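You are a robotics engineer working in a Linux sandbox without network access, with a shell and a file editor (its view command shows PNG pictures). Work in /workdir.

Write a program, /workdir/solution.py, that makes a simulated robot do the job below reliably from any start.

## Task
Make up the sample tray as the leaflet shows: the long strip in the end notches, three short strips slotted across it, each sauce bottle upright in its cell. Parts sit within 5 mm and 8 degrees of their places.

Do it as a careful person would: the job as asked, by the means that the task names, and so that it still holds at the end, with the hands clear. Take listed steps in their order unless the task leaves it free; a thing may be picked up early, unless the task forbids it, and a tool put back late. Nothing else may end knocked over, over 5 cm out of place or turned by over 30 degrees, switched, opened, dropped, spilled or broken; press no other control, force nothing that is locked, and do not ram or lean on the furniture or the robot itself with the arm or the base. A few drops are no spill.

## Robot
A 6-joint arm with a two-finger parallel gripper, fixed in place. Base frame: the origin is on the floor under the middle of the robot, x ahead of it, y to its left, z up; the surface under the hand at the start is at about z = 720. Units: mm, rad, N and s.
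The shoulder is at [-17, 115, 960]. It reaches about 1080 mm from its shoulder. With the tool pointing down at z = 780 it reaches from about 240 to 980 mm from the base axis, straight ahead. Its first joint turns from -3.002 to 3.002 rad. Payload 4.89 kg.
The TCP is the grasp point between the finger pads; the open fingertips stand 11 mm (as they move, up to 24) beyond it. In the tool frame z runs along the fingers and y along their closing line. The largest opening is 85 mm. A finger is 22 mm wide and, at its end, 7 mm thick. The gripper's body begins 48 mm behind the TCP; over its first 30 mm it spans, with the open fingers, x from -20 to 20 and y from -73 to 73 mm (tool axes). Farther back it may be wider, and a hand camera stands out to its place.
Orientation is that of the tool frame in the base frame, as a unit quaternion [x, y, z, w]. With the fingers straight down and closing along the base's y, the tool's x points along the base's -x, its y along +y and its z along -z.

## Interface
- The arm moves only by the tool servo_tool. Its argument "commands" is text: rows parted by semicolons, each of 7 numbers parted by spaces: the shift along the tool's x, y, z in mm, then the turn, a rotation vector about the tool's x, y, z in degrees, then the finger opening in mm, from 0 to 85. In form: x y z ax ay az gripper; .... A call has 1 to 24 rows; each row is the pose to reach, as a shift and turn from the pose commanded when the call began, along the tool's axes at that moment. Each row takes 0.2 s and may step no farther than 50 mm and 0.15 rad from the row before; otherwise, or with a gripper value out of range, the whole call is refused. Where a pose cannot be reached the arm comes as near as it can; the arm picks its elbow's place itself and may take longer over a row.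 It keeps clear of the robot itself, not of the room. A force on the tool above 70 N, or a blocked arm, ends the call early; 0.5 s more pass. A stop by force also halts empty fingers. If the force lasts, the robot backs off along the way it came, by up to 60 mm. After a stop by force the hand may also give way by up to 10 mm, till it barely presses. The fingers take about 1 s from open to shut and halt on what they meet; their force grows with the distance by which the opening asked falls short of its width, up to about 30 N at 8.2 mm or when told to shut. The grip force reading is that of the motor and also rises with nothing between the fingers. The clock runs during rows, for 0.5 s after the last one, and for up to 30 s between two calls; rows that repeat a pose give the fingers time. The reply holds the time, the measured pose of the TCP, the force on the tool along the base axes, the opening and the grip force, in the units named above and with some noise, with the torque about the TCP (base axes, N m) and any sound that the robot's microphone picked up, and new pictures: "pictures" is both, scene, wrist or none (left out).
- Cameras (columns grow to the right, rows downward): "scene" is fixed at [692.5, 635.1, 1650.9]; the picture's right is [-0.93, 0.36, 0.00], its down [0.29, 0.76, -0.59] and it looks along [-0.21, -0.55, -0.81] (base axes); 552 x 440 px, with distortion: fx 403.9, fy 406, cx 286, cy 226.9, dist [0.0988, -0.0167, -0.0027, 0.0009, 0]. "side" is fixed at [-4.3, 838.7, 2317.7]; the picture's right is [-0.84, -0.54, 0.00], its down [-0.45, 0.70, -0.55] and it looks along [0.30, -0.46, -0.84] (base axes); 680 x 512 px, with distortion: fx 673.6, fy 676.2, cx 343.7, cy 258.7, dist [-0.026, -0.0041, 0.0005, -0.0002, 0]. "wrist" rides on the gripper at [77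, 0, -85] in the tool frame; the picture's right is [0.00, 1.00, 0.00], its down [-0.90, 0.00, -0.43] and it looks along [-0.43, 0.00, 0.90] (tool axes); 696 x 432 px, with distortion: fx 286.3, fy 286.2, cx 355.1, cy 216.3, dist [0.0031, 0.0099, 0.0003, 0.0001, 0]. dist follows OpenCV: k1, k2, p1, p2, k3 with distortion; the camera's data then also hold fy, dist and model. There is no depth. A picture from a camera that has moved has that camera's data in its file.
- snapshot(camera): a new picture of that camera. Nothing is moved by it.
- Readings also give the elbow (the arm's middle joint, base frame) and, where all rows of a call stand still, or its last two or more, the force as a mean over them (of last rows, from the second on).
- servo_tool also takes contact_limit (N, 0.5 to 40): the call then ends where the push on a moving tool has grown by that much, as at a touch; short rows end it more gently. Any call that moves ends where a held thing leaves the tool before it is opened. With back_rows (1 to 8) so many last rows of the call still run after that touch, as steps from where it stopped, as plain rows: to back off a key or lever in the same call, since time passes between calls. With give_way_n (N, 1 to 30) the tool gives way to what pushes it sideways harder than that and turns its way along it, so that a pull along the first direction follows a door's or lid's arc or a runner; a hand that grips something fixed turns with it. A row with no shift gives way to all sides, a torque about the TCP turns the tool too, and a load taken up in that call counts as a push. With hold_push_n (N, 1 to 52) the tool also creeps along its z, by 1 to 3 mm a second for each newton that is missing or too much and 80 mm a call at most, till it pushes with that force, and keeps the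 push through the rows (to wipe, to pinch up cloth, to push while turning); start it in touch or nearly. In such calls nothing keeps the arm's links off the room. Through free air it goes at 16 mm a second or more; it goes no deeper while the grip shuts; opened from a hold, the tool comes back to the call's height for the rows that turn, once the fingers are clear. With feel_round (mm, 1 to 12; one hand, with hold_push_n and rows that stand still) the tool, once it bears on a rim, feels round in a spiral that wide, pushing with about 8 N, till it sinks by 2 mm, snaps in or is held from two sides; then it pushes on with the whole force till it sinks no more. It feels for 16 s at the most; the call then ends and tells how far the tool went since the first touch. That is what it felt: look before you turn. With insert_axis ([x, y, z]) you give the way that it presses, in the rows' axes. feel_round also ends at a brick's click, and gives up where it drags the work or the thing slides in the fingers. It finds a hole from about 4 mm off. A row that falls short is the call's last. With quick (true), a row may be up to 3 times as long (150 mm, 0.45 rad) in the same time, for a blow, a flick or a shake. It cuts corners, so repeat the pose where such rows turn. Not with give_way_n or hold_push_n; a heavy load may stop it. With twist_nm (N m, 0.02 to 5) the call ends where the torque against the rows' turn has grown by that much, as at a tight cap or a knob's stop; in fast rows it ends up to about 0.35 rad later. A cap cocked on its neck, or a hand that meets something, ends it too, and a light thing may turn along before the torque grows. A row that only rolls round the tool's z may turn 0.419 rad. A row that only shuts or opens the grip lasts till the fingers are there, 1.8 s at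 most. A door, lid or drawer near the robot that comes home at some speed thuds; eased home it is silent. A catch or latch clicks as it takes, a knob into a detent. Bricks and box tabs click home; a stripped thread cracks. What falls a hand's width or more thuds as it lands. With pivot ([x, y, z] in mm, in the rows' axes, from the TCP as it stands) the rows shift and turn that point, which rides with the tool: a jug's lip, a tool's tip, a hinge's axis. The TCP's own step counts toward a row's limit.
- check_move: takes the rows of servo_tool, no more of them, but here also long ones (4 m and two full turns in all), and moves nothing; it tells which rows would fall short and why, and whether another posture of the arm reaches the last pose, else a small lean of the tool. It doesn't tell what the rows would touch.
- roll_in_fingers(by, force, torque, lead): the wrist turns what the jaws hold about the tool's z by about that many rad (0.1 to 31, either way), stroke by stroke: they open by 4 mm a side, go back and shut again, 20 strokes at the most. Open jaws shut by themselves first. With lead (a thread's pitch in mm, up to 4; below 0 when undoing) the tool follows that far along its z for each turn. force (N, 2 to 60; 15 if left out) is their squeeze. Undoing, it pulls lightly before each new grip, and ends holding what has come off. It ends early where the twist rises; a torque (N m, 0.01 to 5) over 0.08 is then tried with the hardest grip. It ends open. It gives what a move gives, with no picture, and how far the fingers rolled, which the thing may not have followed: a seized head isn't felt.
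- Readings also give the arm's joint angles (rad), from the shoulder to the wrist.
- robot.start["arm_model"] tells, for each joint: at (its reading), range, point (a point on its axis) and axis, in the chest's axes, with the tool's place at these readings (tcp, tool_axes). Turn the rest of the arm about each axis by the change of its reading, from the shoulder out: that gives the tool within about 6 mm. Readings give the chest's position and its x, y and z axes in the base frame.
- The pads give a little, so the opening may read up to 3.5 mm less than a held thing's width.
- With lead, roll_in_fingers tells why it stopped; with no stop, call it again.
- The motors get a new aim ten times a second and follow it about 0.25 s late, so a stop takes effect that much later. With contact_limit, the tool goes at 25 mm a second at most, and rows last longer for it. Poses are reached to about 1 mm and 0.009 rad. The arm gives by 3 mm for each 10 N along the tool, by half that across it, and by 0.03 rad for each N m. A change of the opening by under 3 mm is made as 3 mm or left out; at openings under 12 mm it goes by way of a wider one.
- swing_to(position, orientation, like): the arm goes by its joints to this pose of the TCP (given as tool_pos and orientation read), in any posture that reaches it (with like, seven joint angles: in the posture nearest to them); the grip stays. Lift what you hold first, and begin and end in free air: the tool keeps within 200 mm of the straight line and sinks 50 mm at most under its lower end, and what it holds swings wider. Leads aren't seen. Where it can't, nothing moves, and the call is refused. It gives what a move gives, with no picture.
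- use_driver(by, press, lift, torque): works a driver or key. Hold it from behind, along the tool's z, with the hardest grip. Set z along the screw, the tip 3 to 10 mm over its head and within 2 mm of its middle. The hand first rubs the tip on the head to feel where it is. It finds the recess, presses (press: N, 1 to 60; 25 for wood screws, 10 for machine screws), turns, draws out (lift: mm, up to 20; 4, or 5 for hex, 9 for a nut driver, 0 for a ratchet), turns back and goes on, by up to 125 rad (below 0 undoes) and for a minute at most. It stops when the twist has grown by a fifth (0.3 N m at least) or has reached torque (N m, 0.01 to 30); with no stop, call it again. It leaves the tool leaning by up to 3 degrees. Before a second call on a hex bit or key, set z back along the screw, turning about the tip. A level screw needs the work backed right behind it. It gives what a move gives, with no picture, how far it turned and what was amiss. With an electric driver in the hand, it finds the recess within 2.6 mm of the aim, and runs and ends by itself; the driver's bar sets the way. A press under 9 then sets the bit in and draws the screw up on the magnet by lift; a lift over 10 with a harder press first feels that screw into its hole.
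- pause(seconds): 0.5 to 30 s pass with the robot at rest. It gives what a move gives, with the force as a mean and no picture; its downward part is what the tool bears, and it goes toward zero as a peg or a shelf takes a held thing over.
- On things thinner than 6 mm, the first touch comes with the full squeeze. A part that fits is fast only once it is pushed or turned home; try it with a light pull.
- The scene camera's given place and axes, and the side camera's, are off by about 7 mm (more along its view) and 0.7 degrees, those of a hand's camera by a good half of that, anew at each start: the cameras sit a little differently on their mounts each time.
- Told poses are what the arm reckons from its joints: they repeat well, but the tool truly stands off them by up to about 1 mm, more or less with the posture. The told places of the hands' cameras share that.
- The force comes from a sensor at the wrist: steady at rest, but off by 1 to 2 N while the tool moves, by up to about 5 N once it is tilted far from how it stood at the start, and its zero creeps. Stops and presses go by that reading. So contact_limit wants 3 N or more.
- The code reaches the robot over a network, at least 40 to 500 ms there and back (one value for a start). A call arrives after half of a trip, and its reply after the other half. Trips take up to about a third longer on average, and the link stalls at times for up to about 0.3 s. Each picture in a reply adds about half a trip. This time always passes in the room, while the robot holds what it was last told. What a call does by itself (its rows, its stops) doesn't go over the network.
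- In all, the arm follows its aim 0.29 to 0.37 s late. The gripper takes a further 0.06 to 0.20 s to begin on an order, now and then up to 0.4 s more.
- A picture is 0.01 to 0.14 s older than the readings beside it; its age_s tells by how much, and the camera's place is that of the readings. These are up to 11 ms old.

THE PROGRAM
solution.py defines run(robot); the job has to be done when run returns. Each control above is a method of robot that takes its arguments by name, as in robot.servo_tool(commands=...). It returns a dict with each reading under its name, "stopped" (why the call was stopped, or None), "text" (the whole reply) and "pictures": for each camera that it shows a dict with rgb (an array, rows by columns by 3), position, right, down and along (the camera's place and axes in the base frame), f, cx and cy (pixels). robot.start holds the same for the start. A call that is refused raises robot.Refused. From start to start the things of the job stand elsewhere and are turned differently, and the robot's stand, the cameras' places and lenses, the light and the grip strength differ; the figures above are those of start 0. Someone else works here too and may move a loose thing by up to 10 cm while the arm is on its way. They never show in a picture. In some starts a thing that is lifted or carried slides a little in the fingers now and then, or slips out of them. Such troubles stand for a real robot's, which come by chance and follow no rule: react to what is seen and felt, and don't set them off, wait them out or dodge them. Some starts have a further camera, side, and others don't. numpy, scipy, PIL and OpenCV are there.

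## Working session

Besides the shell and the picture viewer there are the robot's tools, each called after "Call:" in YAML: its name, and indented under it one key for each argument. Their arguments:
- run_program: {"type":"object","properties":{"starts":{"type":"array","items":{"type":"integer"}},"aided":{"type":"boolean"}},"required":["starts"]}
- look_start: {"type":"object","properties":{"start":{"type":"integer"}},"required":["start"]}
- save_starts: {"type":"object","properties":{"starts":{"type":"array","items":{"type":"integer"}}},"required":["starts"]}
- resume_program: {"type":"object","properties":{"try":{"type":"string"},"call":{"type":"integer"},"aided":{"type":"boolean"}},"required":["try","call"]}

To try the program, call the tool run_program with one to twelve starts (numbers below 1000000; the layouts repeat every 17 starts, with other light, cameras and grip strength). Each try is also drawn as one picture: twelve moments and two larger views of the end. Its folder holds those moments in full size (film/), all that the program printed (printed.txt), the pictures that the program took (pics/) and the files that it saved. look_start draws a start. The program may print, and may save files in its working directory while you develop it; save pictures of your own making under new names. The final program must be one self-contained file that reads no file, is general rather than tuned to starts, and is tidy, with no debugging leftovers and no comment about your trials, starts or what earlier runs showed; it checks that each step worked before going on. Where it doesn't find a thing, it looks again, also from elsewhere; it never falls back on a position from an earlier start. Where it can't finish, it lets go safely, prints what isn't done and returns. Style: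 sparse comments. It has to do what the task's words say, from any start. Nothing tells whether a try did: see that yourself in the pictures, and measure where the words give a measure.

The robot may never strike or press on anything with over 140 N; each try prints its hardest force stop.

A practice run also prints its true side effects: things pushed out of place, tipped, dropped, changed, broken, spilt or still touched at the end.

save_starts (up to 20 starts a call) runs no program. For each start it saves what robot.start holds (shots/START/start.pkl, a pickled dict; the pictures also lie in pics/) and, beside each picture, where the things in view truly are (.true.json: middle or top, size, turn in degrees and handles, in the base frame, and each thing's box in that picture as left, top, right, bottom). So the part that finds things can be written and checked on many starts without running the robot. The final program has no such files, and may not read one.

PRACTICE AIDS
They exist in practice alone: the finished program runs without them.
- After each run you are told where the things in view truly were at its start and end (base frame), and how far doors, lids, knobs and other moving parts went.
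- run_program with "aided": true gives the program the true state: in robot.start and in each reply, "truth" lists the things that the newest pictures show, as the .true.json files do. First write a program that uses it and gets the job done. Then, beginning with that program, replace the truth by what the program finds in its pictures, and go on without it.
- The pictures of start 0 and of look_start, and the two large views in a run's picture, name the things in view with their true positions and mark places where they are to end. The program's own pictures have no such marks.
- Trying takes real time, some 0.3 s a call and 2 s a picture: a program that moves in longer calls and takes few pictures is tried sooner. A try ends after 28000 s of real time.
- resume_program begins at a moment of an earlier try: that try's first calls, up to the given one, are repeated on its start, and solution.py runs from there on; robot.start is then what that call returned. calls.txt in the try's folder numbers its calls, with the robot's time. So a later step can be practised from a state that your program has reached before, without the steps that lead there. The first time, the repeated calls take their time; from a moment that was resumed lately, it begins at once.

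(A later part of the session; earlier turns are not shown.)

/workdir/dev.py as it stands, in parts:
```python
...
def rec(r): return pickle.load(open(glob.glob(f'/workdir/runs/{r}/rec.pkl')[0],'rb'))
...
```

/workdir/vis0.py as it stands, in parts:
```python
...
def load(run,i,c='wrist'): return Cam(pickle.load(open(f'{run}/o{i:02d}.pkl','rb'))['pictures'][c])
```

```bash
cd /workdir && cat src/c_shapes.py src/d_arm.py
```

```text
# ---------------------------------------------------------------- shapes

class Prism:
    """A polygon in x and y, drawn out along z."""

    def __init__(self, polygon, low, high, stuff, tones, step):
        self.polygon, self.low, self.high = np.array(polygon, float), low, high
        self.stuff, self.tones = stuff, np.array(tones)
        points, tangents = [], []
        for a, b in zip(self.polygon, np.roll(self.polygon, -1, 0)):
            n = int(np.linalg.norm(b - a) / step + 0.3)
            points += [a + (b - a) * (k + 0.5) / n for k in range(n)]
            tangents += [unit(b - a)] * n
        self.points, self.tangents = (np.pad(v, ((0, 0), (0, 1))) for v in (points, tangents))

    def outline(self, eye):
        """Points on the silhouette seen from eye, and its outward normals there."""
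        out = np.cross(self.tangents, UP)
        side_seen = ((eye - self.points) * out).sum(1) > 0
        points, normals = [], []
        for z, sign in ((self.low, -1), (self.high, 1)):
            on = side_seen != ((eye[2] - z) * sign > 0)
            p = self.points[on] + z * UP
            n = unit(np.cross(p - eye, self.tangents[on]))
            points.append(p)
            normals.append(n * np.sign((n * (out[on] + sign * UP)).sum(1))[:, None])
        return np.vstack(points), np.vstack(normals)

    def distance(self, points):
        x, y = abs(self.polygon).max(0)
        q = abs(points - (self.low + self.high) / 2 * UP) - [x, y, (self.high - self.low) / 2]
        return np.linalg.norm(np.maximum(q, 0), axis=-1) + np.minimum(q.max(-1), 0)


class Bottle:
    """The origin is the middle of its foot, and z runs to the nozzle."""
    PARTS = (((17.3, 0), (BODY_R, 4), (BODY_R, 74), (11, 85)), ((CAP_R, 86), (CAP_R, 100)), ((6, 100), (1.9, BOTTLE_HIGH)))
    RADII, HEIGHTS = np.vstack(PARTS).T
    SIDE = np.c_[np.r_[HEIGHTS, HEIGHTS[::-1]] - BOTTLE_HIGH / 2, np.r_[RADII, -RADII[::-1]]]
    tones = np.array([0.7, 1, 1])

    def __init__(self, colour):
        self.stuff = colour

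    def outline(self, eye):
        points, normals = [], []
        bearing, away = np.arctan2(eye[1], eye[0]), max(np.hypot(*eye[:2]), 1e-6)

        def radial(phi):
            return np.stack([np.cos(phi), np.sin(phi), 0 * phi], -1)

        for part in map(np.array, self.PARTS):
            faces = np.vstack([[0, -1], unit(np.diff(part, axis=0))[:, ::-1] * [1, -1], [0, 1]])
            for a, b, (nr, nz) in zip(part, part[1:], faces[1:]):
                n = int(np.linalg.norm(b - a) / 4)
                r, z = (a + (b - a) * (np.arange(n)[:, None] + 0.5) / n).T
                c = (nr * r + nz * (z - eye[2])) / (nr * away)
                r, z, c = r[abs(c) < 1], z[abs(c) < 1], c[abs(c) < 1]
                for sign in (1, -1):
                    out = radial(bearing + sign * np.arccos(c))
                    points.append(out * r[:, None] + z[:, None] * UP)
                    normals.append(out * nr + nz * UP)
            for (r, z), below, above in zip(part, faces, faces[1:]):
                out = radial(np.linspace(0, 2 * np.pi, int(r * 1.5) + 6, endpoint=False))
                p = out * r + z * UP
                n1, n2 = (out * nr + nz * UP for nr, nz in (below, above))
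                on = ((eye - p) * n1).sum(1) * ((eye - p) * n2).sum(1) < 0
                n = unit(np.cross(p - eye, np.cross(UP, out)))
                points.append(p[on])
                normals.append((n * np.sign((n * (n1 + n2)).sum(1))[:, None])[on])
        points, normals = np.vstack(points), np.vstack(normals)
        rays = (points + 2 * normals)[:, None] + np.arange(-120, 121, 4)[:, None] * unit(points - eye)[:, None]
        free = (self.distance(rays) > 0).all(1)
        return points[free], normals[free]

    def distance(self, points):
        z = points[..., 2]
        side = np.hypot(points[..., 0], points[..., 1]) - np.interp(z, self.HEIGHTS, self.RADII)
        end = np.maximum(-z, z - BOTTLE_HIGH)
        return np.where(end > 0, np.hypot(end, np.maximum(side, 0)), side)


def strip_shape(half_outline):
    """The origin is the strip's middle; x runs along it and y to its top edge."""
    half = np.array(half_outline, float) - [0, STRIP_HIGH / 2]
    shape = Prism(np.vstack([half, half[::-1] * [-1, 1]]), -STRIP_THICK / 2, STRIP_THICK / 2, "card", (1, 0.7, 0.7), 4)
    shape.length = 2 * half[:, 0].max()
    return shape


BOARD = Prism(rectangle(*BOARD_SIZE), -BOARD_THICK, 0, "wood", (1, 1, 1), 15)
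TRAY = Prism(rectangle(*TRAY_SIZE), 0, TRAY_HIGH, "tray", (0, 2.5, 2.5), 5)
LONG = strip_shape([(91.5, 0), (91.5, 20), (99.5, 20), (99.5, 58), (49, 58), (49, 29), (45, 29), (45, 58), (2, 58), (2, 29)])
SHORT = strip_shape([(2, 29), (2, 0), (44.5, 0), (44.5, 58)])
BOTTLES = {colour: Bottle(colour) for colour in ROWS[0]}
ON_EDGE, ON_SIDE = turn(X, 90), turn(Y, 90)


# ---------------------------------------------------------------- finding things

def edges(view, shape, T, reach):
    """Looks for the shape's outline within reach (mm) of where the pose T puts it."""
    eye = view.pose[:3, 3]
    points, normals = shape.outline(apply(inverse(T), eye))
    points, normals = apply(T, points), normals @ T[:3, :3].T
    seen = view.sample(view.clear, view.project(np.vstack([points, eye])))[:-1] > 0.9
    points, normals = points[seen], normals[seen]
    if not len(points):
        return points, normals, *np.zeros((3, 0))
    at = view.project(points)
    pixel = 1 / np.linalg.norm(view.project(points + normals) - at, axis=1)
    span = np.maximum(reach / pixel, 2)
    steps = np.arange(-np.ceil(span.max()) - 4, np.ceil(span.max()) + 4.1, 0.5)
    across = unit(view.project(points + normals) - at)
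    line = at[:, None] + steps[:, None] * across[:, None]
    along = across[:, None, ::-1] * [1, -1]
    rgb = np.mean([view.sample(view.rgb, line + k * along) for k in (-1.5, -0.5, 0.5, 1.5)], 0)
    change = gaussian_filter1d(rgb, 2, axis=1, order=1) @ [[1 / 3, 1, 0], [1 / 3, -1, 1], [1 / 3, 0, -1]]
    slope = 2 * np.linalg.norm(change * shape.tones, axis=2)
    like = view.sample(view.like(shape.stuff), line)
    score = np.sqrt(slope / (rgb.mean(2) + 20)) * (0.15 + np.roll(like, 4, 1)) * (1 - 0.7 * np.roll(like, -5, 1))
    score *= (slope >= np.roll(slope, 1, 1)) & (slope >= np.roll(slope, -1, 1)) & (abs(steps) <= span[:, None])
    score *= view.sample(view.clear, line) * (1 - 0.4 * (steps / span[:, None]) ** 2)
    i, k = np.arange(len(points)), np.clip(score.argmax(1), 1, len(steps) - 2)
    a, b, c = slope[i, k - 1], slope[i, k], slope[i, k + 1]
    offset = steps[k] + 0.25 * np.clip((a - c) / np.minimum(a - 2 * b + c, -1e-9), -1, 1)
    return points, normals, offset * pixel, pixel, ramp(score[i, k], 0.05, 0.15)


def fit(views, shape, T, freedom, reaches=(8, 4, 2, 1.5), about=None, calibrate=False):
    """Moves the pose T till the outline lies on the pictures' edges.

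    freedom says how far it may shift (mm) and turn (degrees) in the frame about (else on the base's axes).
    Returns the pose and the share of the visible outline that the pictures bear out.
    """
    about = pose(T[:3, 3]) if about is None else about
    axes = about[:3, :3]
    camera = views[0].camera
    prior = 1 / np.r_[np.maximum(freedom, 1e-4), (4, 4, 4, 0.4, 0.4, 0.4) if calibrate else [1e-4] * 6, 0.5] ** 2
    x = np.zeros(13)
    support = 0
    for reach in reaches:
        rows, found = [], [edges(view, shape, T, reach) for view in views]
        for view, (p, n, _, pixel, _) in zip(views, found):
            V = view.pose
            rows.append(np.c_[n @ axes, np.radians(np.cross(p - about[:3, 3], n)) @ axes,
                              -n @ V[:3, :3], -np.radians(np.cross(p - V[:3, 3], n)) @ V[:3, :3], pixel])
        J = np.vstack(rows)
        offset, pixel, strength = (np.concatenate([f[k] for f in found]) for k in (2, 3, 4))
        if strength.sum() < 8:
            return T, 0
        noise, step = 0.5 * pixel + 0.2, np.r_[np.zeros(12), x[12]]
        x[12] = 0
        for slack in (1, 1, 0.5, 0.5, 0.25, 0.25, 0.15, 0.15):
            miss = offset - J @ step
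            weight = strength / noise ** 2 / (1 + (miss / np.maximum(slack * reach, 1.5 * noise)) ** 2) ** 2
            step = np.linalg.solve(J.T * weight @ J + np.diag(prior), J.T * weight @ offset - prior * x)
        x += step
        T = about @ twist(step) @ inverse(about) @ T
        about = about @ pose(step[:3])
        if calibrate:
            camera.seat = camera.seat @ twist(step[6:])
        support = np.sum(strength * (abs(offset - J @ step) < 2 * noise)) / max(len(offset), 20)
    return T, support


def search(views, stuff, frame, area, slices, yaws=(0,), count=1, cell=2.5, rim=6):
    """Where in the frame's area the pictures agree on a body of that stuff with these level slices."""
    xs, ys = (np.arange(low, high, cell) for low, high in area)
    grid = np.stack(np.meshgrid(xs, ys, [0]), -1)[:, :, 0]
    maps = []
    for z, _ in slices:
        total, seen = 0, 0
        for view in views:
            pixels = view.project(apply(frame, grid + z * UP))
            clear = view.sample(view.clear, pixels)
            total, seen = total + clear * view.sample(view.like(stuff), pixels), seen + clear
        maps.append((total / np.maximum(seen, 1)) ** 2)
    scores = np.zeros((len(yaws), len(ys), len(xs)), np.float32)
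    for score, yaw in zip(scores, yaws):
        for image, (_, polygon) in zip(maps, slices):
            half = int((np.linalg.norm(polygon, axis=1).max() + rim) / cell) + 2
            inside = np.zeros((2 * half + 1,) * 2, np.uint8)
            cv2.fillPoly(inside, [np.round((polygon @ turn(UP, yaw)[:2, :2].T / cell + half) * 16).astype(np.int32)], 1, shift=4)
            out = cv2.distanceTransform(1 - inside, cv2.DIST_L2, 3) * cell
            ring = (out > cell) & (out <= rim + cell)
            kernel = inside / inside.sum() - ring / ring.sum()
            score += cv2.filter2D(image, -1, kernel.astype(np.float32), borderType=cv2.BORDER_CONSTANT) / len(slices)
    best = scores.max(0)
    results = []
    for _ in range(count):
        j, i = np.unravel_index(best.argmax(), best.shape)
        if best[j, i] < 0.15:
            break
        results.append((frame @ pose((xs[i], ys[j], 0), turn(UP, yaws[scores[:, j, i].argmax()])), best[j, i]))
        best[np.linalg.norm(grid - grid[j, i], axis=2) < 25] = 0
    return results


def circle(r):
    return r * np.array([[np.cos(a), np.sin(a)] for a in np.arange(0, 6.2, 0.39)])


# ---------------------------------------------------------------- the arm

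class Setback(Exception):
    """A step did not work; the job looks again and retries."""


def hand_spheres(gap):
    """The hand and its camera as spheres (x, y, z, radius) in the tool frame."""
    g, tip = gap / 2, tip_length(gap)
    finger = [[x, g + 3.5, tip - z, 3.5] for x in (-8, 0, 8) for z in (3.5, 11, 19, 27, 35)]
    finger += [[x, g + 10, tip - z, 7] for x in (-7, 7) for z in (28, 38, 48)] + [[0, g / 2 + 36, -58, 17]]
    body = [[0, 0, -z, 40] for z in (88, 125, 165, 205)] + [[77, 0, -95, 24], [45, 0, -115, 24]]
    return np.vstack([finger, np.array(finger) * [1, -1, 1, 1], body])


class Arm:
    def __init__(self, robot):
        self.robot, self.camera, self.opening = robot, Camera(), 85
        self.read(robot.start)
        self.aim = self.tool
        model = robot.start["arm_model"]
        points, axes = np.array(model["point"]), np.array(model["axis"])
        self.shoulder = points[0] + robot.start["chest position"]
        self.offset = (points[5] - points[0]) @ axes[1]
        self.span = sum(np.linalg.norm(np.cross(points[b] - points[a], axes[1])) for a, b in ((1, 3), (3, 4)))
        self.wrist_length = abs((points[6] - points[5]) @ axes[5])
        self.hand_length = abs((model["tcp"] - points[5]) @ axes[6])

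    def read(self, reply):
        self.reply, self.gap = reply, reply["finger_gap"]
        self.tool = pose(reply["tool_pos"], Rotation.from_quat(reply["orientation"]).as_matrix())

    def posture(self, T):
        """The middles of the three wrist joints and the last joint's angle, with the tool at T."""
        wrist = T[:3, 3] - self.hand_length * T[:3, 2]
        out = wrist - self.shoulder
        across = turn(UP, heading(out) - np.degrees(np.arcsin(min(self.offset / np.hypot(*out[:2]), 1)))) @ Y
        back = unit(np.cross(across, T[:3, 2]))
        middle = wrist + self.wrist_length * back
        return np.array([wrist, middle, middle - self.offset * across]), heading(back @ T[:3, :2])

    def reaches(self, T):
        joints, roll = self.posture(T)
        return 260 < np.linalg.norm(joints[2] - self.shoulder) < self.span - 6 and abs(roll) < 165

    def move(self, goal=None, opening=None, step=40, touch=None, look=False):
        """Goes straight to the goal. With touch (N) it ends at a contact and says so."""
        goal = self.aim if goal is None else goal
        self.opening = self.opening if opening is None else opening
        while True:
            way = inverse(self.aim) @ goal
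            way = np.r_[way[:3, 3], Rotation.from_matrix(way[:3, :3]).as_rotvec(degrees=True)]
            count = int(max(np.linalg.norm(way[:3]) / step, np.linalg.norm(way[3:]) / min(7, step / 4))) + 1
            shares = np.arange(1, min(count, 24) + 1) / count
            rows = "; ".join(" ".join(f"{v:.3f}" for v in (*way * share, self.opening)) for share in shares)
            options = {"contact_limit": touch} if touch else {}
            if look and count <= 24:
                options["pictures"] = "wrist"
            self.read(self.robot.servo_tool(commands=rows, **options))
            stopped = self.reply["stopped"] or ""
            if "row's line" in stopped:
                done = apply(inverse(self.aim), self.tool[:3, 3]) @ way[:3] / max(way[:3] @ way[:3], 1e-6)
                self.aim = self.aim @ twist(way * np.clip(done, 0, 1))
                return True
            self.aim = self.aim @ twist(way * shares[-1])
            if stopped or "out of reach" in self.reply["text"]:
                self.aim = self.tool
                raise Setback(stopped or "out of reach")
            if count <= 24:
                return False

    def shift(self, by, **options):
        return self.move(shifted(self.aim, by), **options)

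    def correct(self, goal):
        """Takes out what the servos have left of the way to the goal."""
        miss = goal[:3, 3] - self.tool[:3, 3]
        if np.linalg.norm(miss[:2]) > 0.8:
            self.shift(0.8 * miss)
        return shifted(goal, self.aim[:3, 3] - goal[:3, 3])

    def travel(self, goal, level, opening=None, step=45, look=False):
        """Goes to the goal, crossing with the TCP no lower than level."""
        if self.aim[2, 3] < level - 2:
            self.shift((level - self.aim[2, 3]) * UP, step=step)
        over = shifted(goal, max(level - goal[2, 3], 0) * UP)
        if abs(self.posture(over)[1] - self.posture(self.aim)[1]) > 160:
            middle = (over[:3, 3] + self.aim[:3, 3]) / 2
            self.move(pose(middle, turn(UP, heading(middle)) @ DOWN), opening, step)
        if apart(over, goal) > 2:
            self.move(over, opening, step)
        self.move(goal, opening, step, look=look)
        return self.view() if look else None

    def view(self):
        if "wrist" not in (self.reply.get("pictures") or {}):
            self.move(look=True)
        return View(self.reply["pictures"]["wrist"], self.camera, self.tool, self.gap)
```

```bash
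cd /workdir && cat src/e_job.py dev.py
```

```text
# ---------------------------------------------------------------- the work place

EYE, SIGHT = np.array([77, 0, -84]), unit(np.array([-0.27, 0, 1]))
WORK_AREA = ((-190, 180), (-620, 600))
CROSSING = BOTTLE_HIGH + 44
TABLE = Prism(rectangle(800, 1220), -50, 0, None, (), 400)
BALL = Prism(rectangle(60, 60), 0, 48, None, (), 30)
FILLED = Prism(rectangle(TRAY_SIZE[0], LONG.length), 0, TRAY_FLOOR + STRIP_HIGH, None, (), 50)


class Thing:
    def __init__(self, shape, T, support=1.0):
        self.shape, self.pose, self.support = shape, T, support

    @property
    def is_bottle(self):
        return isinstance(self.shape, Bottle)

    @property
    def upright(self):
        return self.pose[2, 2 if self.is_bottle else 1] > 0.95

    def spheres(self):
        if self.is_bottle:
            heights = np.array([12, 28, 44, 62, 92, 108, 120])
            return np.c_[np.outer(heights, UP), np.interp(heights, Bottle.HEIGHTS, Bottle.RADII)]
        half = self.shape.length / 2
        points = corners(np.linspace(-half, half, int(half / 7)), np.linspace(-28, 28, 5), [0])
        return np.c_[points, np.ones(len(points))]

    def overlaps(self, other):
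        return other.shape.distance(apply(inverse(other.pose) @ self.pose, self.spheres()[:, :3])).min() < (8 if self.is_bottle else 2)


class Bench:
    """Looks at the work place and keeps track of what is where."""

    def __init__(self, arm):
        self.arm = arm
        self.board = self.tray = None
        self.loose, self.fixed, self.placed = [], [], []
        self.surveys = 0

    def level(self, height):
        return self.board[2, 3] + height

    def ground(self, point):
        """The height of what a thing would stand on at that point."""
        if self.tray is not None and TRAY.distance(apply(inverse(self.tray), point) * [1, 1, 0] + 20 * UP) < 0:
            return self.level(TRAY_FLOOR)
        on_board = (abs(apply(inverse(self.board), point)[:2]) < np.array(BOARD_SIZE) / 2 + 3).all()
        return self.level(0 if on_board else -BOARD_THICK)

    def grounded(self, T, height=0):
        return shifted(T, (self.ground(T[:3, 3]) + height - T[2, 3]) * UP)

    def look(self, at, distance, yaw=0, tilt=0, roll=0, opening=70):
        """A picture of the point from that far off, with the hand turned as given against the board."""
        R = self.board[:3, :3] @ turn(UP, yaw) @ turn(Y, tilt) @ turn(X, roll) @ DOWN
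        inward = np.cross(unit((at - self.arm.shoulder) * [1, 1, 0]), UP)
        for lean in range(0, 60, 4):
            leant = turn(inward, lean) @ R
            goal = pose(at - leant @ (SIGHT * distance + EYE), leant)
            goal[2, 3] = max(goal[2, 3], self.level(CROSSING))
            if self.arm.reaches(goal) and self.wall_room(goal) > 10:
                return self.arm.travel(goal, self.level(CROSSING), opening, look=True)
            if self.wall_room(goal) <= 10:
                R = turn(self.board[:3, 0], -4) @ R
        raise Setback("no place to look from")

    def overview(self):
        """Pictures along the board, each time from slightly different places."""
        x, y = ((0, 0), (35, 40), (-30, -35))[self.surveys % 3]
        self.surveys += 1
        stations = np.array([370, 235, 40, -160, -340]) + y
        if apply(inverse(self.board), self.arm.aim[:3, 3])[1] < 0:
            stations = stations[::-1]
        return [self.look(apply(self.board, (x, s, 40)), 400, opening=85) for s in stations]

    def find_board(self):
        start = self.arm.robot.start
        views = [View(picture, Camera()) for name, picture in start["pictures"].items() if name != "wrist"]
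        views.append(self.arm.view())
        top = pose((0, 0, 720 + BOARD_THICK))
        for bearing in (0, 40, -40, None):
            found = search(views, "wood", top, ((-500, 1400), (-1300, 1300)), [(0, BOARD.polygon)], range(-90, 90, 3), cell=10, rim=20)
            if found and found[0][1] > 0.35:
                break
            if bearing is None:
                raise Setback("the board is not to be seen")
            views.append(self.arm.travel(pose(R=turn(UP, bearing)) @ pose((560, 80, 1120), DOWN), 1050, look=True))
        self.board = found[0][0]
        if self.board[:2, 0] @ self.board[:2, 3] < 0:
            self.board = self.board @ pose(R=turn(UP, 180))

    def get_bearings(self):
        """Finds the board and the tray, learns the wrist camera on them, and finds the parts."""
        if self.board is None:
            self.find_board()
        views = self.overview()
        spots = apply(self.board, corners(range(-130, 131, 10), range(-400, 401, 10), [0]))
        tones = np.vstack([v.sample(v.tones, v.project(spots))[v.sample(v.clear, v.project(spots)) > 0.9] for v in views])
        self.arm.camera.wood = np.median(tones[tones[:, 0] > np.median(tones[:, 0])], 0)
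        self.board, _ = fit(views, BOARD, self.board, (30, 30, 2, 0, 0, 5), (25, 10, 5, 3))
        self.find_tray(views)
        rim = apply(self.tray, TRAY_HIGH * UP)
        near = [self.look(rim, 230, yaw, tilt, opening=85) for yaw, tilt in ((90, 0), (90, -22), (0, -22), (-90, -22), (-90, 0), (0, 0))]
        tray, support = fit(near + views, TRAY, self.tray, (30, 30, 2, 0, 0, 10), (10, 6, 3, 2, 1.5), calibrate=True)
        if support < 0.7:
            self.arm.camera.seat = np.eye(4)
            raise Setback("the pictures of the tray do not agree")
        self.tray = tray
        self.board, _ = fit(views, BOARD, shifted(self.board, (tray[2, 3] - self.board[2, 3]) * UP), (30, 30, 0, 0, 0, 5), (6, 3, 2))
        self.find_parts(views)

    def find_tray(self, views):
        slices = [(TRAY_HIGH, TRAY.polygon), (TRAY_HIGH / 2, TRAY.polygon)]
        found = [T for T, _ in search(views, "tray", self.board, ((-130, 130), (-380, 380)), slices, range(-90, 90, 5), count=3)]
        if self.tray is not None:
            found.append(self.tray)
        fits = [fit(views, TRAY, T, (30, 30, 0, 0, 0, 10), (10, 5, 3, 2)) for T in found]
        tray, support = max(fits, key=lambda f: f[1], default=(None, 0))
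        if support < 0.35:
            raise Setback("the tray is not to be seen")
        self.tray = tray

    def find_parts(self, views):
        found = []
        for colour, shape in BOTTLES.items():
            for T, score in search(views, colour, self.board, WORK_AREA, [(58, circle(18)), (88, circle(10))], count=5):
                T, support = fit(views, shape, self.grounded(T), (20, 20, 0, 0, 0, 0))
                found.append(Thing(shape, T, support))
            for T, score in search(views, colour, self.board, WORK_AREA, [(14, Bottle.SIDE)], range(0, 360, 10), count=3):
                if score > 0.45:
                    T, support = fit(views, shape, self.grounded(T, BODY_R) @ pose((-62, 0, 0), ON_SIDE), (20, 20, 2, 1, 1, 15))
                    found.append(Thing(shape, T, support))
        for shape in (LONG, SHORT):
            for T, score in search(views, "card", self.board, WORK_AREA, [(54, rectangle(shape.length, 4))], count=10, cell=2):
                T, support = fit(views, shape, T @ pose((0, 0, 31), ON_EDGE), (20, 20, 0, 0, 0, 3))
                found.append(Thing(shape, T, support + 0.15 * (shape is LONG)))
        self.loose = []
        taken = self.in_tray()
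        for thing in sorted(found, key=lambda t: -t.support):
            wanted = {LONG: 1, SHORT: 3}.get(thing.shape, 2) - sum(t.shape is thing.shape for t in taken + self.loose)
            if wanted > 0 and thing.support > 0.35 and not any(thing.overlaps(t) for t in taken + self.loose):
                self.loose.append(thing)
        if not self.fixed:
            self.fixed = [Thing(Prism(rectangle(t.shape.length, 22), 0, 14, None, (), 10), t.pose @ inverse(pose((0, 0, 31), ON_EDGE)))
                          for t in self.loose if not t.is_bottle]
        self.others = [Thing(BALL, T) for T, score in search(views, "red", self.board, WORK_AREA, [(25, circle(20))], count=8)
                       if score > 0.25 and all(t.shape.distance(apply(inverse(t.pose), T[:3, 3] + 20 * UP)) > 12 for t in taken + self.loose)]

    def survey(self):
        views = self.overview()
        self.find_tray(views)
        self.find_parts(views)

    def in_tray(self):
        return [Thing(t.shape, self.tray @ t.pose) for t in self.placed]

    def wall_room(self, T):
        """The room between the arm and the table's ends, beyond which walls or shelves may stand."""
        joints = self.arm.posture(T)[0]
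        return 600 - 62 + apply(inverse(self.board), joints)[:, 1].min()

    def room(self, T, spheres, without=(), floor=True):
        """The least distance from the spheres, given in the frame T, to anything known."""
        points = apply(T, spheres[:, :3])
        things = [t for t in self.loose + self.fixed + self.others if t not in without] + self.in_tray()
        things.append(Thing(TRAY, self.tray))
        if floor:
            things += [Thing(BOARD, self.board), Thing(TABLE, self.board @ pose((228, 0, -BOARD_THICK)))]
        x, y, z = apply(inverse(self.board), points).T
        gaps = [t.shape.distance(apply(inverse(t.pose), points)) for t in things] + [610 + y, 175 + 0.5 * z - x]
        return (np.min(gaps, 0) - spheres[:, 3]).min()

    def hand_room(self, T, gap, without=(), floor=True):
        """The room for the hand at T and on its way in; far below zero where the arm can't get there."""
        if not (self.arm.reaches(T) and self.arm.reaches(T @ pose((0, 0, -70)))):
            return -100
        hand = hand_spheres(gap)
        swept = np.vstack([hand - [0, 0, back, 0] for back in (0, 25, 60)])
        return min(self.room(T, swept, without, floor), self.wall_room(T), self.wall_room(T @ pose((0, 0, -70))))

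    def free_spots(self, near):
        """Places on the board, the nearest first."""
        spots = apply(self.board, corners(range(-100, 101, 25), range(-350, 351, 35), [0]))
        return sorted(spots, key=lambda p: np.linalg.norm((p - near)[:2]))
import glob,pickle,sys,numpy as np,cv2
np.set_printoptions(suppress=True,precision=2,linewidth=170)
SRC=''.join(open(f).read() for f in sorted(glob.glob('/workdir/src/*.py')))
exec(compile(SRC,'core.py','exec')); open('/workdir/core.py','w').write(SRC)
def rec(r): return pickle.load(open(glob.glob(f'/workdir/runs/{r}/rec.pkl')[0],'rb'))
def toolpose(o): return pose(o['tool_pos'],Rotation.from_quat(o['orientation']).as_matrix())
def mkview(o,cam): return View(o['pictures']['wrist'],cam,toolpose(o),o['finger_gap'])
def save(ims,n=3,name='/workdir/pics/m.png'):
    ims=[np.clip(i,0,255).astype(np.uint8) for i in ims]; ims=[np.dstack([i]*3) if i.ndim==2 else i for i in ims]
    while len(ims)%n: ims.append(ims[0]*0)
    cv2.imwrite(name,np.vstack([np.hstack(ims[i:i+n]) for i in range(0,len(ims),n)])[...,::-1])
def trueboard(R):
    L=[t for t in R[0][1]['truth'] if 'long' in t['name']][0]; B=turn(UP,L['yaw']); o=np.array(L['centre'])+B@[35,-235,0]; o[2]=732
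    return pose(o-B@[25,0,0],B)
RUNS=['007_start34','007_start43','008_start41','008_start46','008_start48','008_start49']
```

```bash
cd /workdir && cat p7.py
```

```text
import numpy as np, cv2, pickle
from scipy.spatial.transform import Rotation as Rot
def Rz(a): return Rot.from_euler('z',a,degrees=True).as_matrix()
def Ry(a): return Rot.from_euler('y',a,degrees=True).as_matrix()
def Rx(a): return Rot.from_euler('x',a,degrees=True).as_matrix()
DOWN=np.diag([-1.,1,-1])
LOG=[]; REC=[]; np.set_printoptions(suppress=True,precision=1)
def say(*a): LOG.append(' '.join(str(x) for x in a))
class Arm:
    def __init__(s,robot):
        s.r=robot; s.take(robot.start); s.grip=85; s.cp=s.p; s.cR=s.R
    def take(s,o):
        s.o=o; s.p=np.array(o['tool_pos'],float); s.R=Rot.from_quat(o['orientation']).as_matrix(); return o
    def go(s,p=None,R=None,grip=None,step=45,pic=None,hold=0,**kw):
        p=s.cp if p is None else np.array(p,float); R=s.cR if R is None else R
        if grip is not None: s.grip=grip
        while True:
            d=s.cR.T@(p-s.cp); w=Rot.from_matrix(s.cR.T@R).as_rotvec()
            n=max(1,int(np.ceil(max(np.linalg.norm(d)/step,np.linalg.norm(w)/0.14))))
            m=min(n,24-hold)
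            rows=[np.r_[d*k/n,np.degrees(w)*k/n,s.grip] for k in list(range(1,m+1))+[m]*hold]
            a=dict(kw)
            if pic and m==n: a['pictures']='wrist'
            o=s.take(s.r.servo_tool(commands='; '.join(' '.join('%.3f'%v for v in r) for r in rows),**a))
            f=m/n
            if o['stopped'] and "row's line" in o['stopped']: f=np.clip((s.cR.T@(s.p-s.cp))@d/max(d@d,1e-6),0,1)
            s.cp=s.cp+s.cR@d*f; s.cR=s.cR@Rot.from_rotvec(w*f).as_matrix()
            if m==n or o['stopped']: break
        if o['stopped'] and "row's line" not in o['stopped']: s.cp=s.p; s.cR=s.R; say('STOP',o['stopped'],s.p)
        if pic: REC.append((pic,o))
        return o
def things(a,n): return [t for t in a.o['truth'] if n in t['name']]
def run(robot):
    try: job(robot)
    finally:
        open('log.txt','w').write('\n'.join(LOG)); pickle.dump([('start',robot.start)]+REC,open('rec.pkl','wb'))
def job(robot):
    a=Arm(robot)
    T=robot.start['truth']
    L=[t for t in T if 'long' in t['name']][0]; yaw=L['yaw']; B=Rz(yaw); L=np.array(L['centre'])
    o=L+B@[35,-235,0]; o[2]=0
    W=lambda x,y,z:o+B@[x,y,z]
    loc=lambda p:B.T@(np.array(p)-o)
    D=B@DOWN
    def near(n,p): return min(things(a,n),key=lambda t:np.linalg.norm(np.array(t['centre'])-p))
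    def st(tag,n,tgt):
        t=near(n,a.p)
        say('  %-6s'%tag,'obj',(loc(t['centre'])-tgt).round(1),t['tilt'],'tcp',(loc(a.p)-[*tgt[:2],0]).round(1),'F',a.o['force'],'gap',a.o['finger_gap'],'yaws',[round(s['yaw']-yaw) for s in things(a,'short')],'long',loc(things(a,'long')[0]['centre']).round(1))
    a.go([a.p[0],a.p[1],1090])
    for y in (270,70,-130,-330): a.go(W(-28,y,1090),D,pic='survey')
    a.go(W(0,0,1000))
    for yw,tilt in ((0,0),(90,0),(90,-22),(0,-22),(-90,-22),(-90,0),(0,15)):
        R=B@Rz(yw)@Ry(tilt)@DOWN
        c=W(0,0,774)-(R@[-0.28,0,0.96])*230
        a.go(c-R@[77,0,-84],R,pic='cal')
    a.go(W(0,0,950),D)
    def looks(x,y):
        for dy in (-45,45): a.go(W(x,y+dy,890),D,grip=60,pic='strip')
    looks(-35,235); a.go(W(-35,235,830),grip=22)
    a.go(W(-35,235,796),step=10); a.go(grip=0); a.go(pic='grasp'); a.go(W(-35,235,830),step=10); a.go(W(-35,235,930),pic='lifted')
    s=90 if yaw>=0 else -90
    a.go(W(0,0,930),Rz(s)@D); a.go(W(0,0,845),pic='held'); tg=np.array([0,0,765.])
    say('long'); st('hover','long',tg)
    a.go(W(0,0,796),step=4,contact_limit=5); st('seat','long',tg); a.go(grip=14); st('open','long',tg); a.go(W(0,0,900),pic='after')
    for k in range(3):
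        y=285+50*k; Y=47*(k-1); tg=np.array([0,Y,765.]); say('short')
        looks(-45,y); a.go(W(-45,y,830),grip=20); a.go(W(-45,y,796),step=20); a.go(grip=0); a.go(pic='grasp')
        a.go(W(-45,y,830),step=10); a.go(W(-45,y,900),pic='lifted'); a.go(W(20,Y,900)); a.go(W(20,Y,862),pic='held'); st('hover','short',tg)
        a.go(W(20,Y,796),step=4,contact_limit=5); st('seat','short',tg); a.go(grip=14); st('open','short',tg); a.go(W(20,Y,900),pic='after'); st('up','short',tg)
    a.go(W(0,0,960),grip=60)
    for y in (-130,-330): a.go(W(-28,y,1090),D,pic='survey2')
    G=Rz(45)@D
    def stand(t):
        c=np.array(t['centre']); say('lying',t['name'],loc(c),t['yaw']-yaw)
        a.go(W(-25,-330,1000),D,grip=60); a.go([*(c+B@[40,110,0])[:2],950],pic='lying')
        ax=Rz(t['yaw'])@[0,1,0]
        if (B.T@ax)[1]>0: ax=-ax
        up=np.array([0,0,1.]); side=np.cross(up,ax)
        def frame(ax,lean):
            z=-up*np.cos(np.radians(lean))+ax*np.sin(np.radians(lean)); x=ax*np.cos(np.radians(lean))+up*np.sin(np.radians(lean))
            return np.c_[x,np.cross(z,x),z]
        touching=any(u is not t and u['tilt']>45 and 1<np.linalg.norm(np.array(u['centre'])-c)<60 for u in things(a,'bottle'))
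        s0,lean,gap,back=(97,30,33,6) if touching else (42,20,56,4)
        R=frame(ax,lean); g=c+ax*(s0-62)-R[:,2]*back
        a.go(g-R[:,2]*130,R,grip=gap,pic='lying2'); a.go(g-R[:,2]*50); a.go(g,step=5,contact_limit=6); say('at',a.p-g,a.o['force']); a.go(grip=0); say('gap',a.o['finger_gap'],a.o['force'])
        a.go(a.cp+[0,0,25],step=10); a.go(a.cp+B@[0,40,110],pic='lyingheld'); n=t['name']; u=near(n,a.p); say('lifted',a.R.T@(u['centre']-a.p),u['tilt'])
        ax2=B@[0,-1,0]; R2=frame(ax2,lean); c2=W(-95,-250,752.5); g2=c2+ax2*(s0-62)-R2[:,2]*back
        a.go(g2+[0,0,130],R2); a.go(g2+[0,0,25]); a.go(g2-[0,0,3],step=3,contact_limit=4); say('put',a.p-g2,a.o['force']); a.go(grip=gap); a.go(a.cp-R2[:,2]*60,step=20); a.go(a.cp+[0,0,80],pic='laid')
        u=near(n,c2); say('laid',loc(u['centre']),u['yaw']-yaw,u['tilt']); robot.pause(seconds=2); a.go(); u=near(n,c2); say('laid',loc(u['centre']),u['yaw']-yaw,u['tilt'])
        c2=np.array(u['centre']); ax2=Rz(u['yaw'])@[0,1,0]
        if (B.T@ax2)[1]>0: ax2=-ax2
        z=-up*.707-ax2*.707; x=up*.707-ax2*.707; R3=np.c_[x,np.cross(z,x),z]; R3=Rot.from_matrix(R3).as_matrix()
        g3=c2+ax2*(48-62)-z*6
        a.go(g3+[0,0,170],D,grip=58); a.go(g3-z*110+[0,0,30],R3,pic='regrasp'); a.go(g3-z*60); a.go(g3,step=5,contact_limit=6); say('at',a.p-g3,a.o['force']); a.go(grip=0); say('gap',a.o['finger_gap'])
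        a.go(a.cp+[0,0,25],step=10); a.go(a.cp+[0,0,110],pic='regrasped')
        Q=Rot.from_rotvec(np.cross(ax2,up)*np.pi/2).as_matrix(); R4=Q@R3; g4=W(-95,-270,794)+Q@(g3-c2)
        a.go(g4+[0,0,100],R4,pic='righted'); u=near(n,a.p); say('righted',u['tilt'],a.o['joint angles']); a.go(g4+[0,0,20]); a.go(g4-[0,0,3],step=3,contact_limit=4); say('put',a.p-g4,a.o['force'])
        a.go(grip=58); a.go(a.cp-R4[:,2]*80,step=20); a.go(a.cp+[0,0,140]); a.go(W(-95,-270,1000),D,pic='stood'); u=near(n,g4); say('stood',loc(u['centre']),u['tilt']); return u
    cells=[(x,y,col) for x,row in ((23.5,['red','yellow','green','white']),(-23.5,['white','green','yellow','red'])) for y,col in zip((70.5,23.5,-23.5,-70.5),row)]
    later=[]
    k=0
    while cells:
        x,y,col=cells.pop(0)
        al=[t for t in things(a,col+' sauce') if not (abs(loc(t['centre'])[0])<50 and abs(loc(t['centre'])[1])<95)]
        c=[t for t in al if t['tilt']<5]
        if not c:
            if (x,y) not in later and cells: later.append((x,y)); cells.append((x,y,col)); continue
            if not al: continue
            c=[stand(al[0])]
        t=c[0]; p=np.array(t['centre']); tg=np.array([x,y,798]); say(col,loc(p)); k+=1
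        a.go([p[0],p[1],985],G,grip=50); a.go(p+[0,0,106],pic='hover')
        q=np.array(near(col,p)['centre'])
        if np.linalg.norm(q-p)>3: say('MOVED',q-p); p=q; a.go(p+[0,0,106])
        a.go(p+[0,0,47],step=20); a.go(grip=0); say('closed',a.o['force'],a.p[2]-p[2]+62); a.go([p[0],p[1],985],step=30,pic='blift')
        a.go(W(x,y,985)); a.go(W(x,y,910),pic='bheld')
        if a.o['finger_gap']<15: say('LOST',col); a.go(W(x,y,985)); cells.insert(0,(x,y,col)); continue
        st('hover',col,tg)
        
        a.go(W(x,y,840),step=4,contact_limit=4); st('seat',col,tg)
        a.go(a.cp+[0,0,1.5]); st('rest',col,tg)
        a.go(grip=33); st('open',col,tg); a.go(W(x,y,880),step=10); st('up',col,tg); a.go(W(x,y,985))
    a.go(W(0,0,1000),D,grip=85,pic='final')
    say('final',[tuple(loc(t['centre'])[:2].round(1).tolist()) for t in things(a,'bottle')])
    a.go(W(-40,-60,1000),pic='final'); a.go(W(40,60,1000),pic='final')
```

View /workdir/start0/pics/000_wrist.png

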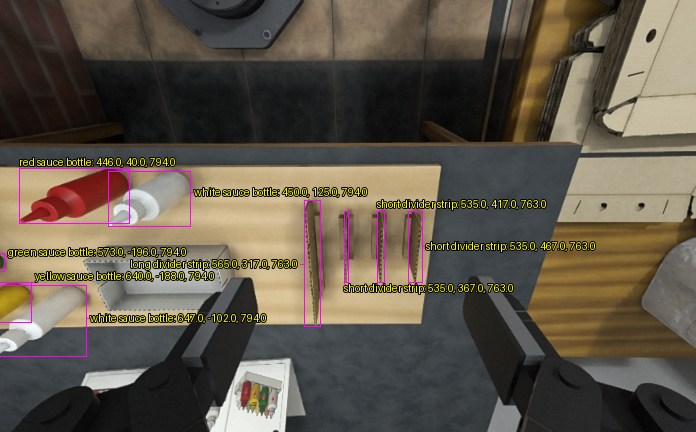

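```bash
cd /workdir && cat t6.py t9.py t10.py | head -120; ls runs; python -c "
import pickle,glob
R=pickle.load(open('runs/008_start48/rec.pkl','rb'))
for t in R[0][1]['truth']: print(t)
print(R[3][1].keys()); print(R[3][1]['text'])"
```

```text
from dev import *
import time
def draw(v,shape,T,reach=2,im=None):
    im=v.rgb.copy() if im is None else im
    p,n,o,px,s=edges(v,shape,T,reach)
    if len(p):
        for q,k,oo,pp in zip(v.project(p),s,o,px):
            cv2.circle(im,tuple(np.round(q).astype(int).tolist()),1,(0,255,255) if k>.5 and abs(oo)<pp+.4 else (255,0,255),-1)
    return im
def setup(r):
    R=rec(r); B=trueboard(R); cam=Camera(); G=lambda t:[mkview(o,cam) for tag,o in R if tag==t]
    sv=G('survey'); P=apply(B,corners(range(-140,141,10),range(-410,411,10),[0]))
    t=np.vstack([v.sample(v.tones,v.project(P))[v.sample(v.clear,v.project(P))>.9] for v in sv]); t=t[t[:,0]>np.median(t[:,0])]; cam.wood=np.median(t,0)
    board,s0=fit(sv,BOARD,B@twist([8,-12,0,0,0,1.2]),(30,30,3,0,0,5),(25,10,5,3))
    (T,sc),=search(sv,'tray',board,((-130,130),(-350,350)),[(TRAY_HIGH,TRAY.polygon),(20,TRAY.polygon)],range(-90,90,5))
    T,s1=fit(sv,TRAY,T,(30,30,0,0,0,10))
    cal=G('cal')[:6]; T,s2=fit(cal+sv,TRAY,T,(30,30,3,0,0,10),(10,6,3,2,1.5),calibrate=True)
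    for v in sv+cal: v.__dict__.pop('clear',0)
    board,s3=fit(sv,BOARD,board,(30,30,3,0,0,5),(6,3,2))
    info=(round(float(sc),2),np.array([s0,s1,s2,s3]))
    return R,B,cam,G,sv,board,T,info
def err(B,T,c): return B[:3,:3].T@(T[:3,3]-c)
if __name__=='__main__':
  for r in RUNS:
    t0=time.time()
    R,B,cam,G,sv,board,T,info=setup(r); tr=R[0][1]['truth']
    print(r,*info,'seat',cam.seat[:3,3],Rotation.from_matrix(cam.seat[:3,:3]).as_rotvec(degrees=True),'tray',(inverse(B)@T)[:3,3],round(heading((inverse(B)@T)[:3,0]),2),'board',(inverse(B)@board)[:3,3],round(heading((inverse(B)@board)[:3,0]),2))
    area=((-190,170),(-620,600))
    for sh,n in((LONG,1),(SHORT,3)):
        for T,sc in search(sv,'card',board,((-150,150),(-420,420)),[(54,rectangle(sh.length,4))],count=n+2,cell=2):
            T,s=fit(sv,sh,T@pose((0,0,31),ON_EDGE),(30,30,0,0,0,3)); print('   strip',sh.length,round(float(sc),2),round(s,2),(inverse(B)@T)[:3,3].round(1),end='')
        print()
    for col,sh in BOTTLES.items():
        tb=[np.array(t['centre']) for t in tr if col+' sauce' in t['name']]; print('  ',col,end=' ')
        for T,sc in search(sv,col,board,area,[(58,circle(18)),(86,circle(10))],count=4):
            T,s=fit(sv,sh,T,(30,30,6,0,0,0)); c=apply(T,[0,0,62]); print('| U %.2f %.2f'%(sc,s),min([c-t for t in tb],key=np.linalg.norm).round(1),end='')
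        side=np.vstack([np.c_[sh.HEIGHTS-62,sh.RADII],np.c_[sh.HEIGHTS-62,-sh.RADII][::-1]])
        for T,sc in search(sv,col,board,area,[(14,side)],range(0,360,10),count=3):
            T,s=fit(sv,sh,T@pose((-62,0,14),ON_SIDE),(30,30,8,0,0,15)); c=apply(T,[0,0,62]); print('| L %.2f %.2f'%(sc,s),min([c-t for t in tb],key=np.linalg.norm).round(1) if s>.45 else '',end='')
        print()
    print(round(time.time()-t0,1))
from t6 import *
def near(o,n,p): return min([t for t in o['truth'] if n in t['name']],key=lambda t:np.linalg.norm(np.array(t['centre'])-p))
D=[];C={}
for r in RUNS:
    R,B,cam,G,sv,board,T0,info=setup(r); off=T0[:3,3]-apply(B,[25,0,0])
    for tag,o in R:
        if tag in('hover','regrasp','stood','lying2','lying','survey2'):
            v=mkview(o,cam)
            for t in o['truth']:
                if 'sauce' not in t['name']: continue
                sh=BOTTLES[t['name'].split()[0]]; c=np.array(t['centre'])+off*[1,1,0]
                if np.linalg.norm(c-v.pose[:3,3])>300 or c[2]>796: continue
                if t['tilt']==0: Ts=[pose(c-[0,0,62])]; fr=(3,3,0,0,0,0)
                else: Ts=[pose(c,turn(UP,t['yaw']+k)@ON_SIDE)@pose((0,0,-62)) for k in(90,270)]; fr=(3,3,0,0,0,2)
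                T,s=max([fit([v],sh,T,fr,(3,2)) for T in Ts],key=lambda a:a[1])
                px=v.project(apply(T,[[0,0,z] for z in range(10,120,5)])); C.setdefault(sh.stuff,[]).append((v.sample(v.tones,px)-cam.wood)[v.sample(v.clear,px)>.9])
                if s<.5 or sh.stuff=='white': continue
                p,n,of,pix,st=edges(v,sh,T,3); q=apply(inverse(T),p); nn=n@T[:3,:3]
                D.append(np.c_[q[:,2],np.hypot(q[:,0],q[:,1]),nn[:,2],of][st>.8])
    for v in G('cal'):
        px=v.project(apply(T0,corners(range(-40,41,10),range(-85,86,10),[4]))); C.setdefault('tray',[]).append(v.sample(v.tones,px)-cam.wood)
        px=v.project(apply(B,corners([-160,165],range(-200,200,10),[-12]))); C.setdefault('table',[]).append((v.sample(v.tones,px)-cam.wood)[v.sample(v.clear,px)>.9])
D=np.vstack(D)
for lo,hi in((-1,.1),(3.9,4.1),(5,25),(25,50),(50,71),(73.9,74.1),(74.5,84),(85.9,86.1),(87,99),(99.9,100.1),(101,110),(110,123),(123.9,125)):
    d=D[(D[:,0]>=lo)&(D[:,0]<=hi)]
    out=[]
    for a,b in((-1,-.75),(-.75,-.35),(-.35,.35),(.35,.75),(.75,1)):
        e=d[(d[:,2]>=a)&(d[:,2]<b)]; out.append('%5.2f(%d)'%(np.median(e[:,3]),len(e)) if len(e)>10 else '   -   ')
    print(lo,hi,*out)
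for k,v in C.items(): print(k,np.percentile(np.vstack(v),[5,25,50,75,95],axis=0).T.round(2).tolist())
from t6 import *
from scipy.ndimage import gaussian_filter1d as gf
ims=[]
for r in RUNS:
    R,B,cam,G,sv,board,T0,info=setup(r)
    g=G('grasp'); h=G('held')
    for k in (0,1):
        row=[]
        for v in (g[k],h[k]):
            xs=np.arange(-30,100,.33); ys=np.arange(-5,5,.33); P=np.stack(np.meshgrid(xs,ys,[4.]),-1)[:,:,0]
            row.append(np.clip(v.sample(v.rgb,v.project(apply(v.tool,P)))*1.6,0,255))
        ims.append(np.vstack(row+[row[0][:4]*0+255]))
save([cv2.resize(i,None,fx=2,fy=2) for i in ims],2)
002_start1
003_start2
004_start2
005_start1
005_start2
005_start3
005_start4
005_start5
005_start8
006_start18
006_start19
006_start20
006_start21
006_start22
006_start25
006_start27
006_start28
006_start33
006_start35
007_start34
007_start39
007_start43
008_start41
008_start46
008_start48
008_start49
{'name': 'long divider strip', 'centre': [665.0, 417.0, 763.0], 'size': [199.0, 3.0, 58.0], 'yaw': 0.0, 'tilt': 0, 'foot_top_z': [734.0, 792.0]}
{'name': 'short divider strip', 'centre': [635.0, 467.0, 763.0], 'size': [89.0, 3.0, 58.0], 'yaw': 0.0, 'tilt': 0, 'foot_top_z': [734.0, 792.0]}
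{'name': 'short divider strip', 'centre': [635.0, 517.0, 763.0], 'size': [89.0, 3.0, 58.0], 'yaw': 0.0, 'tilt': 0, 'foot_top_z': [734.0, 792.0]}
{'name': 'short divider strip', 'centre': [635.0, 567.0, 763.0], 'size': [89.0, 3.0, 58.0], 'yaw': 0.0, 'tilt': 0, 'foot_top_z': [734.0, 792.0]}
{'name': 'red sauce bottle', 'centre': [592.0, 25.0, 794.0], 'size': [41.0, 41.0, 124.0], 'yaw': 151.0, 'tilt': 0, 'foot_top_z': [732.0, 856.0]}
{'name': 'yellow sauce bottle', 'centre': [594.0, -84.0, 794.0], 'size': [41.0, 41.0, 124.0], 'yaw': 83.0, 'tilt': 0, 'foot_top_z': [732.0, 856.0]}
{'name': 'green sauce bottle', 'centre': [653.0, -316.0, 740.0], 'size': [41.0, 41.0, 124.0], 'yaw': 177.0, 'tilt': 90, 'foot_top_z': [718.0, 763.0]}
{'name': 'white sauce bottle', 'centre': [747.0, 45.0, 794.0], 'size': [41.0, 41.0, 124.0], 'yaw': 135.0, 'tilt': 0, 'foot_top_z': [732.0, 856.0]}
{'name': 'red sauce bottle', 'centre': [609.0, -321.0, 740.0], 'size': [41.0, 41.0, 124.0], 'yaw': -164.0, 'tilt': 90, 'foot_top_z': [712.0, 768.0]}
{'name': 'yellow sauce bottle', 'centre': [602.0, -160.0, 794.0], 'size': [41.0, 41.0, 124.0], 'yaw': -40.0, 'tilt': 0, 'foot_top_z': [732.0, 856.0]}
{'name': 'green sauce bottle', 'centre': [655.0, -88.0, 794.0], 'size': [41.0, 41.0, 124.0], 'yaw': -90.0, 'tilt': 0, 'foot_top_z': [732.0, 856.0]}
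{'name': 'white sauce bottle', 'centre': [578.0, 112.0, 794.0], 'size': [41.0, 41.0, 124.0], 'yaw': 169.0, 'tilt': 0, 'foot_top_z': [732.0, 856.0]}
{'name': 'white sample tray', 'centre': [700.0, 182.0, 753.0], 'size': [191.0, 97.0, 42.0], 'yaw': -90.0, 'tilt': 0, 'foot_top_z': [732.0, 774.0]}
{'name': 'bottle work board', 'centre': [675.0, 182.0, 733.0], 'size': [840.0, 300.0, 26.0], 'yaw': -90.0, 'tilt': 0, 'foot_top_z': [720.0, 746.0]}
{'name': 'rubber ball', 'centre': [760.0, -168.0, 754.0], 'size': [45.0, 45.0, 45.0], 'yaw': -90.0, 'tilt': 0, 'foot_top_z': [732.0, 777.0]}
dict_keys(['stopped', 'text', 't', 'tool_pos', 'orientation', 'force', 'torque', 'finger_gap', 'grip_force', 'joint angles', 'elbow', "joints allow a turn about the tool's z of", 'chest position', 'chest axes', 'truth', 'pictures'])
t: 9.1
tool_pos: [671.8, 52.0, 1089.9]
orientation: [0.0, 1.0, 0.001, 0.001]
force: [-0.3, 0.5, -0.1]
torque: [-0.08, -0.01, 0.01]
finger_gap: 85.2
grip_force: 0.1
joint angles: [-0.136, 0.258, 0.0, 1.412, 1.672, 1.569, -0.136]
elbow: [168.9, -8.2, 1371.1]
joints allow a turn about the tool's z of: [3.142, -2.793]
chest position: [-0.1, 0.1, 960.1]
chest axes: [[1.0, -0.0001, 0.0], [0.0001, 1.0, 0.0], [0.0, 0.0, 1.0]]
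```

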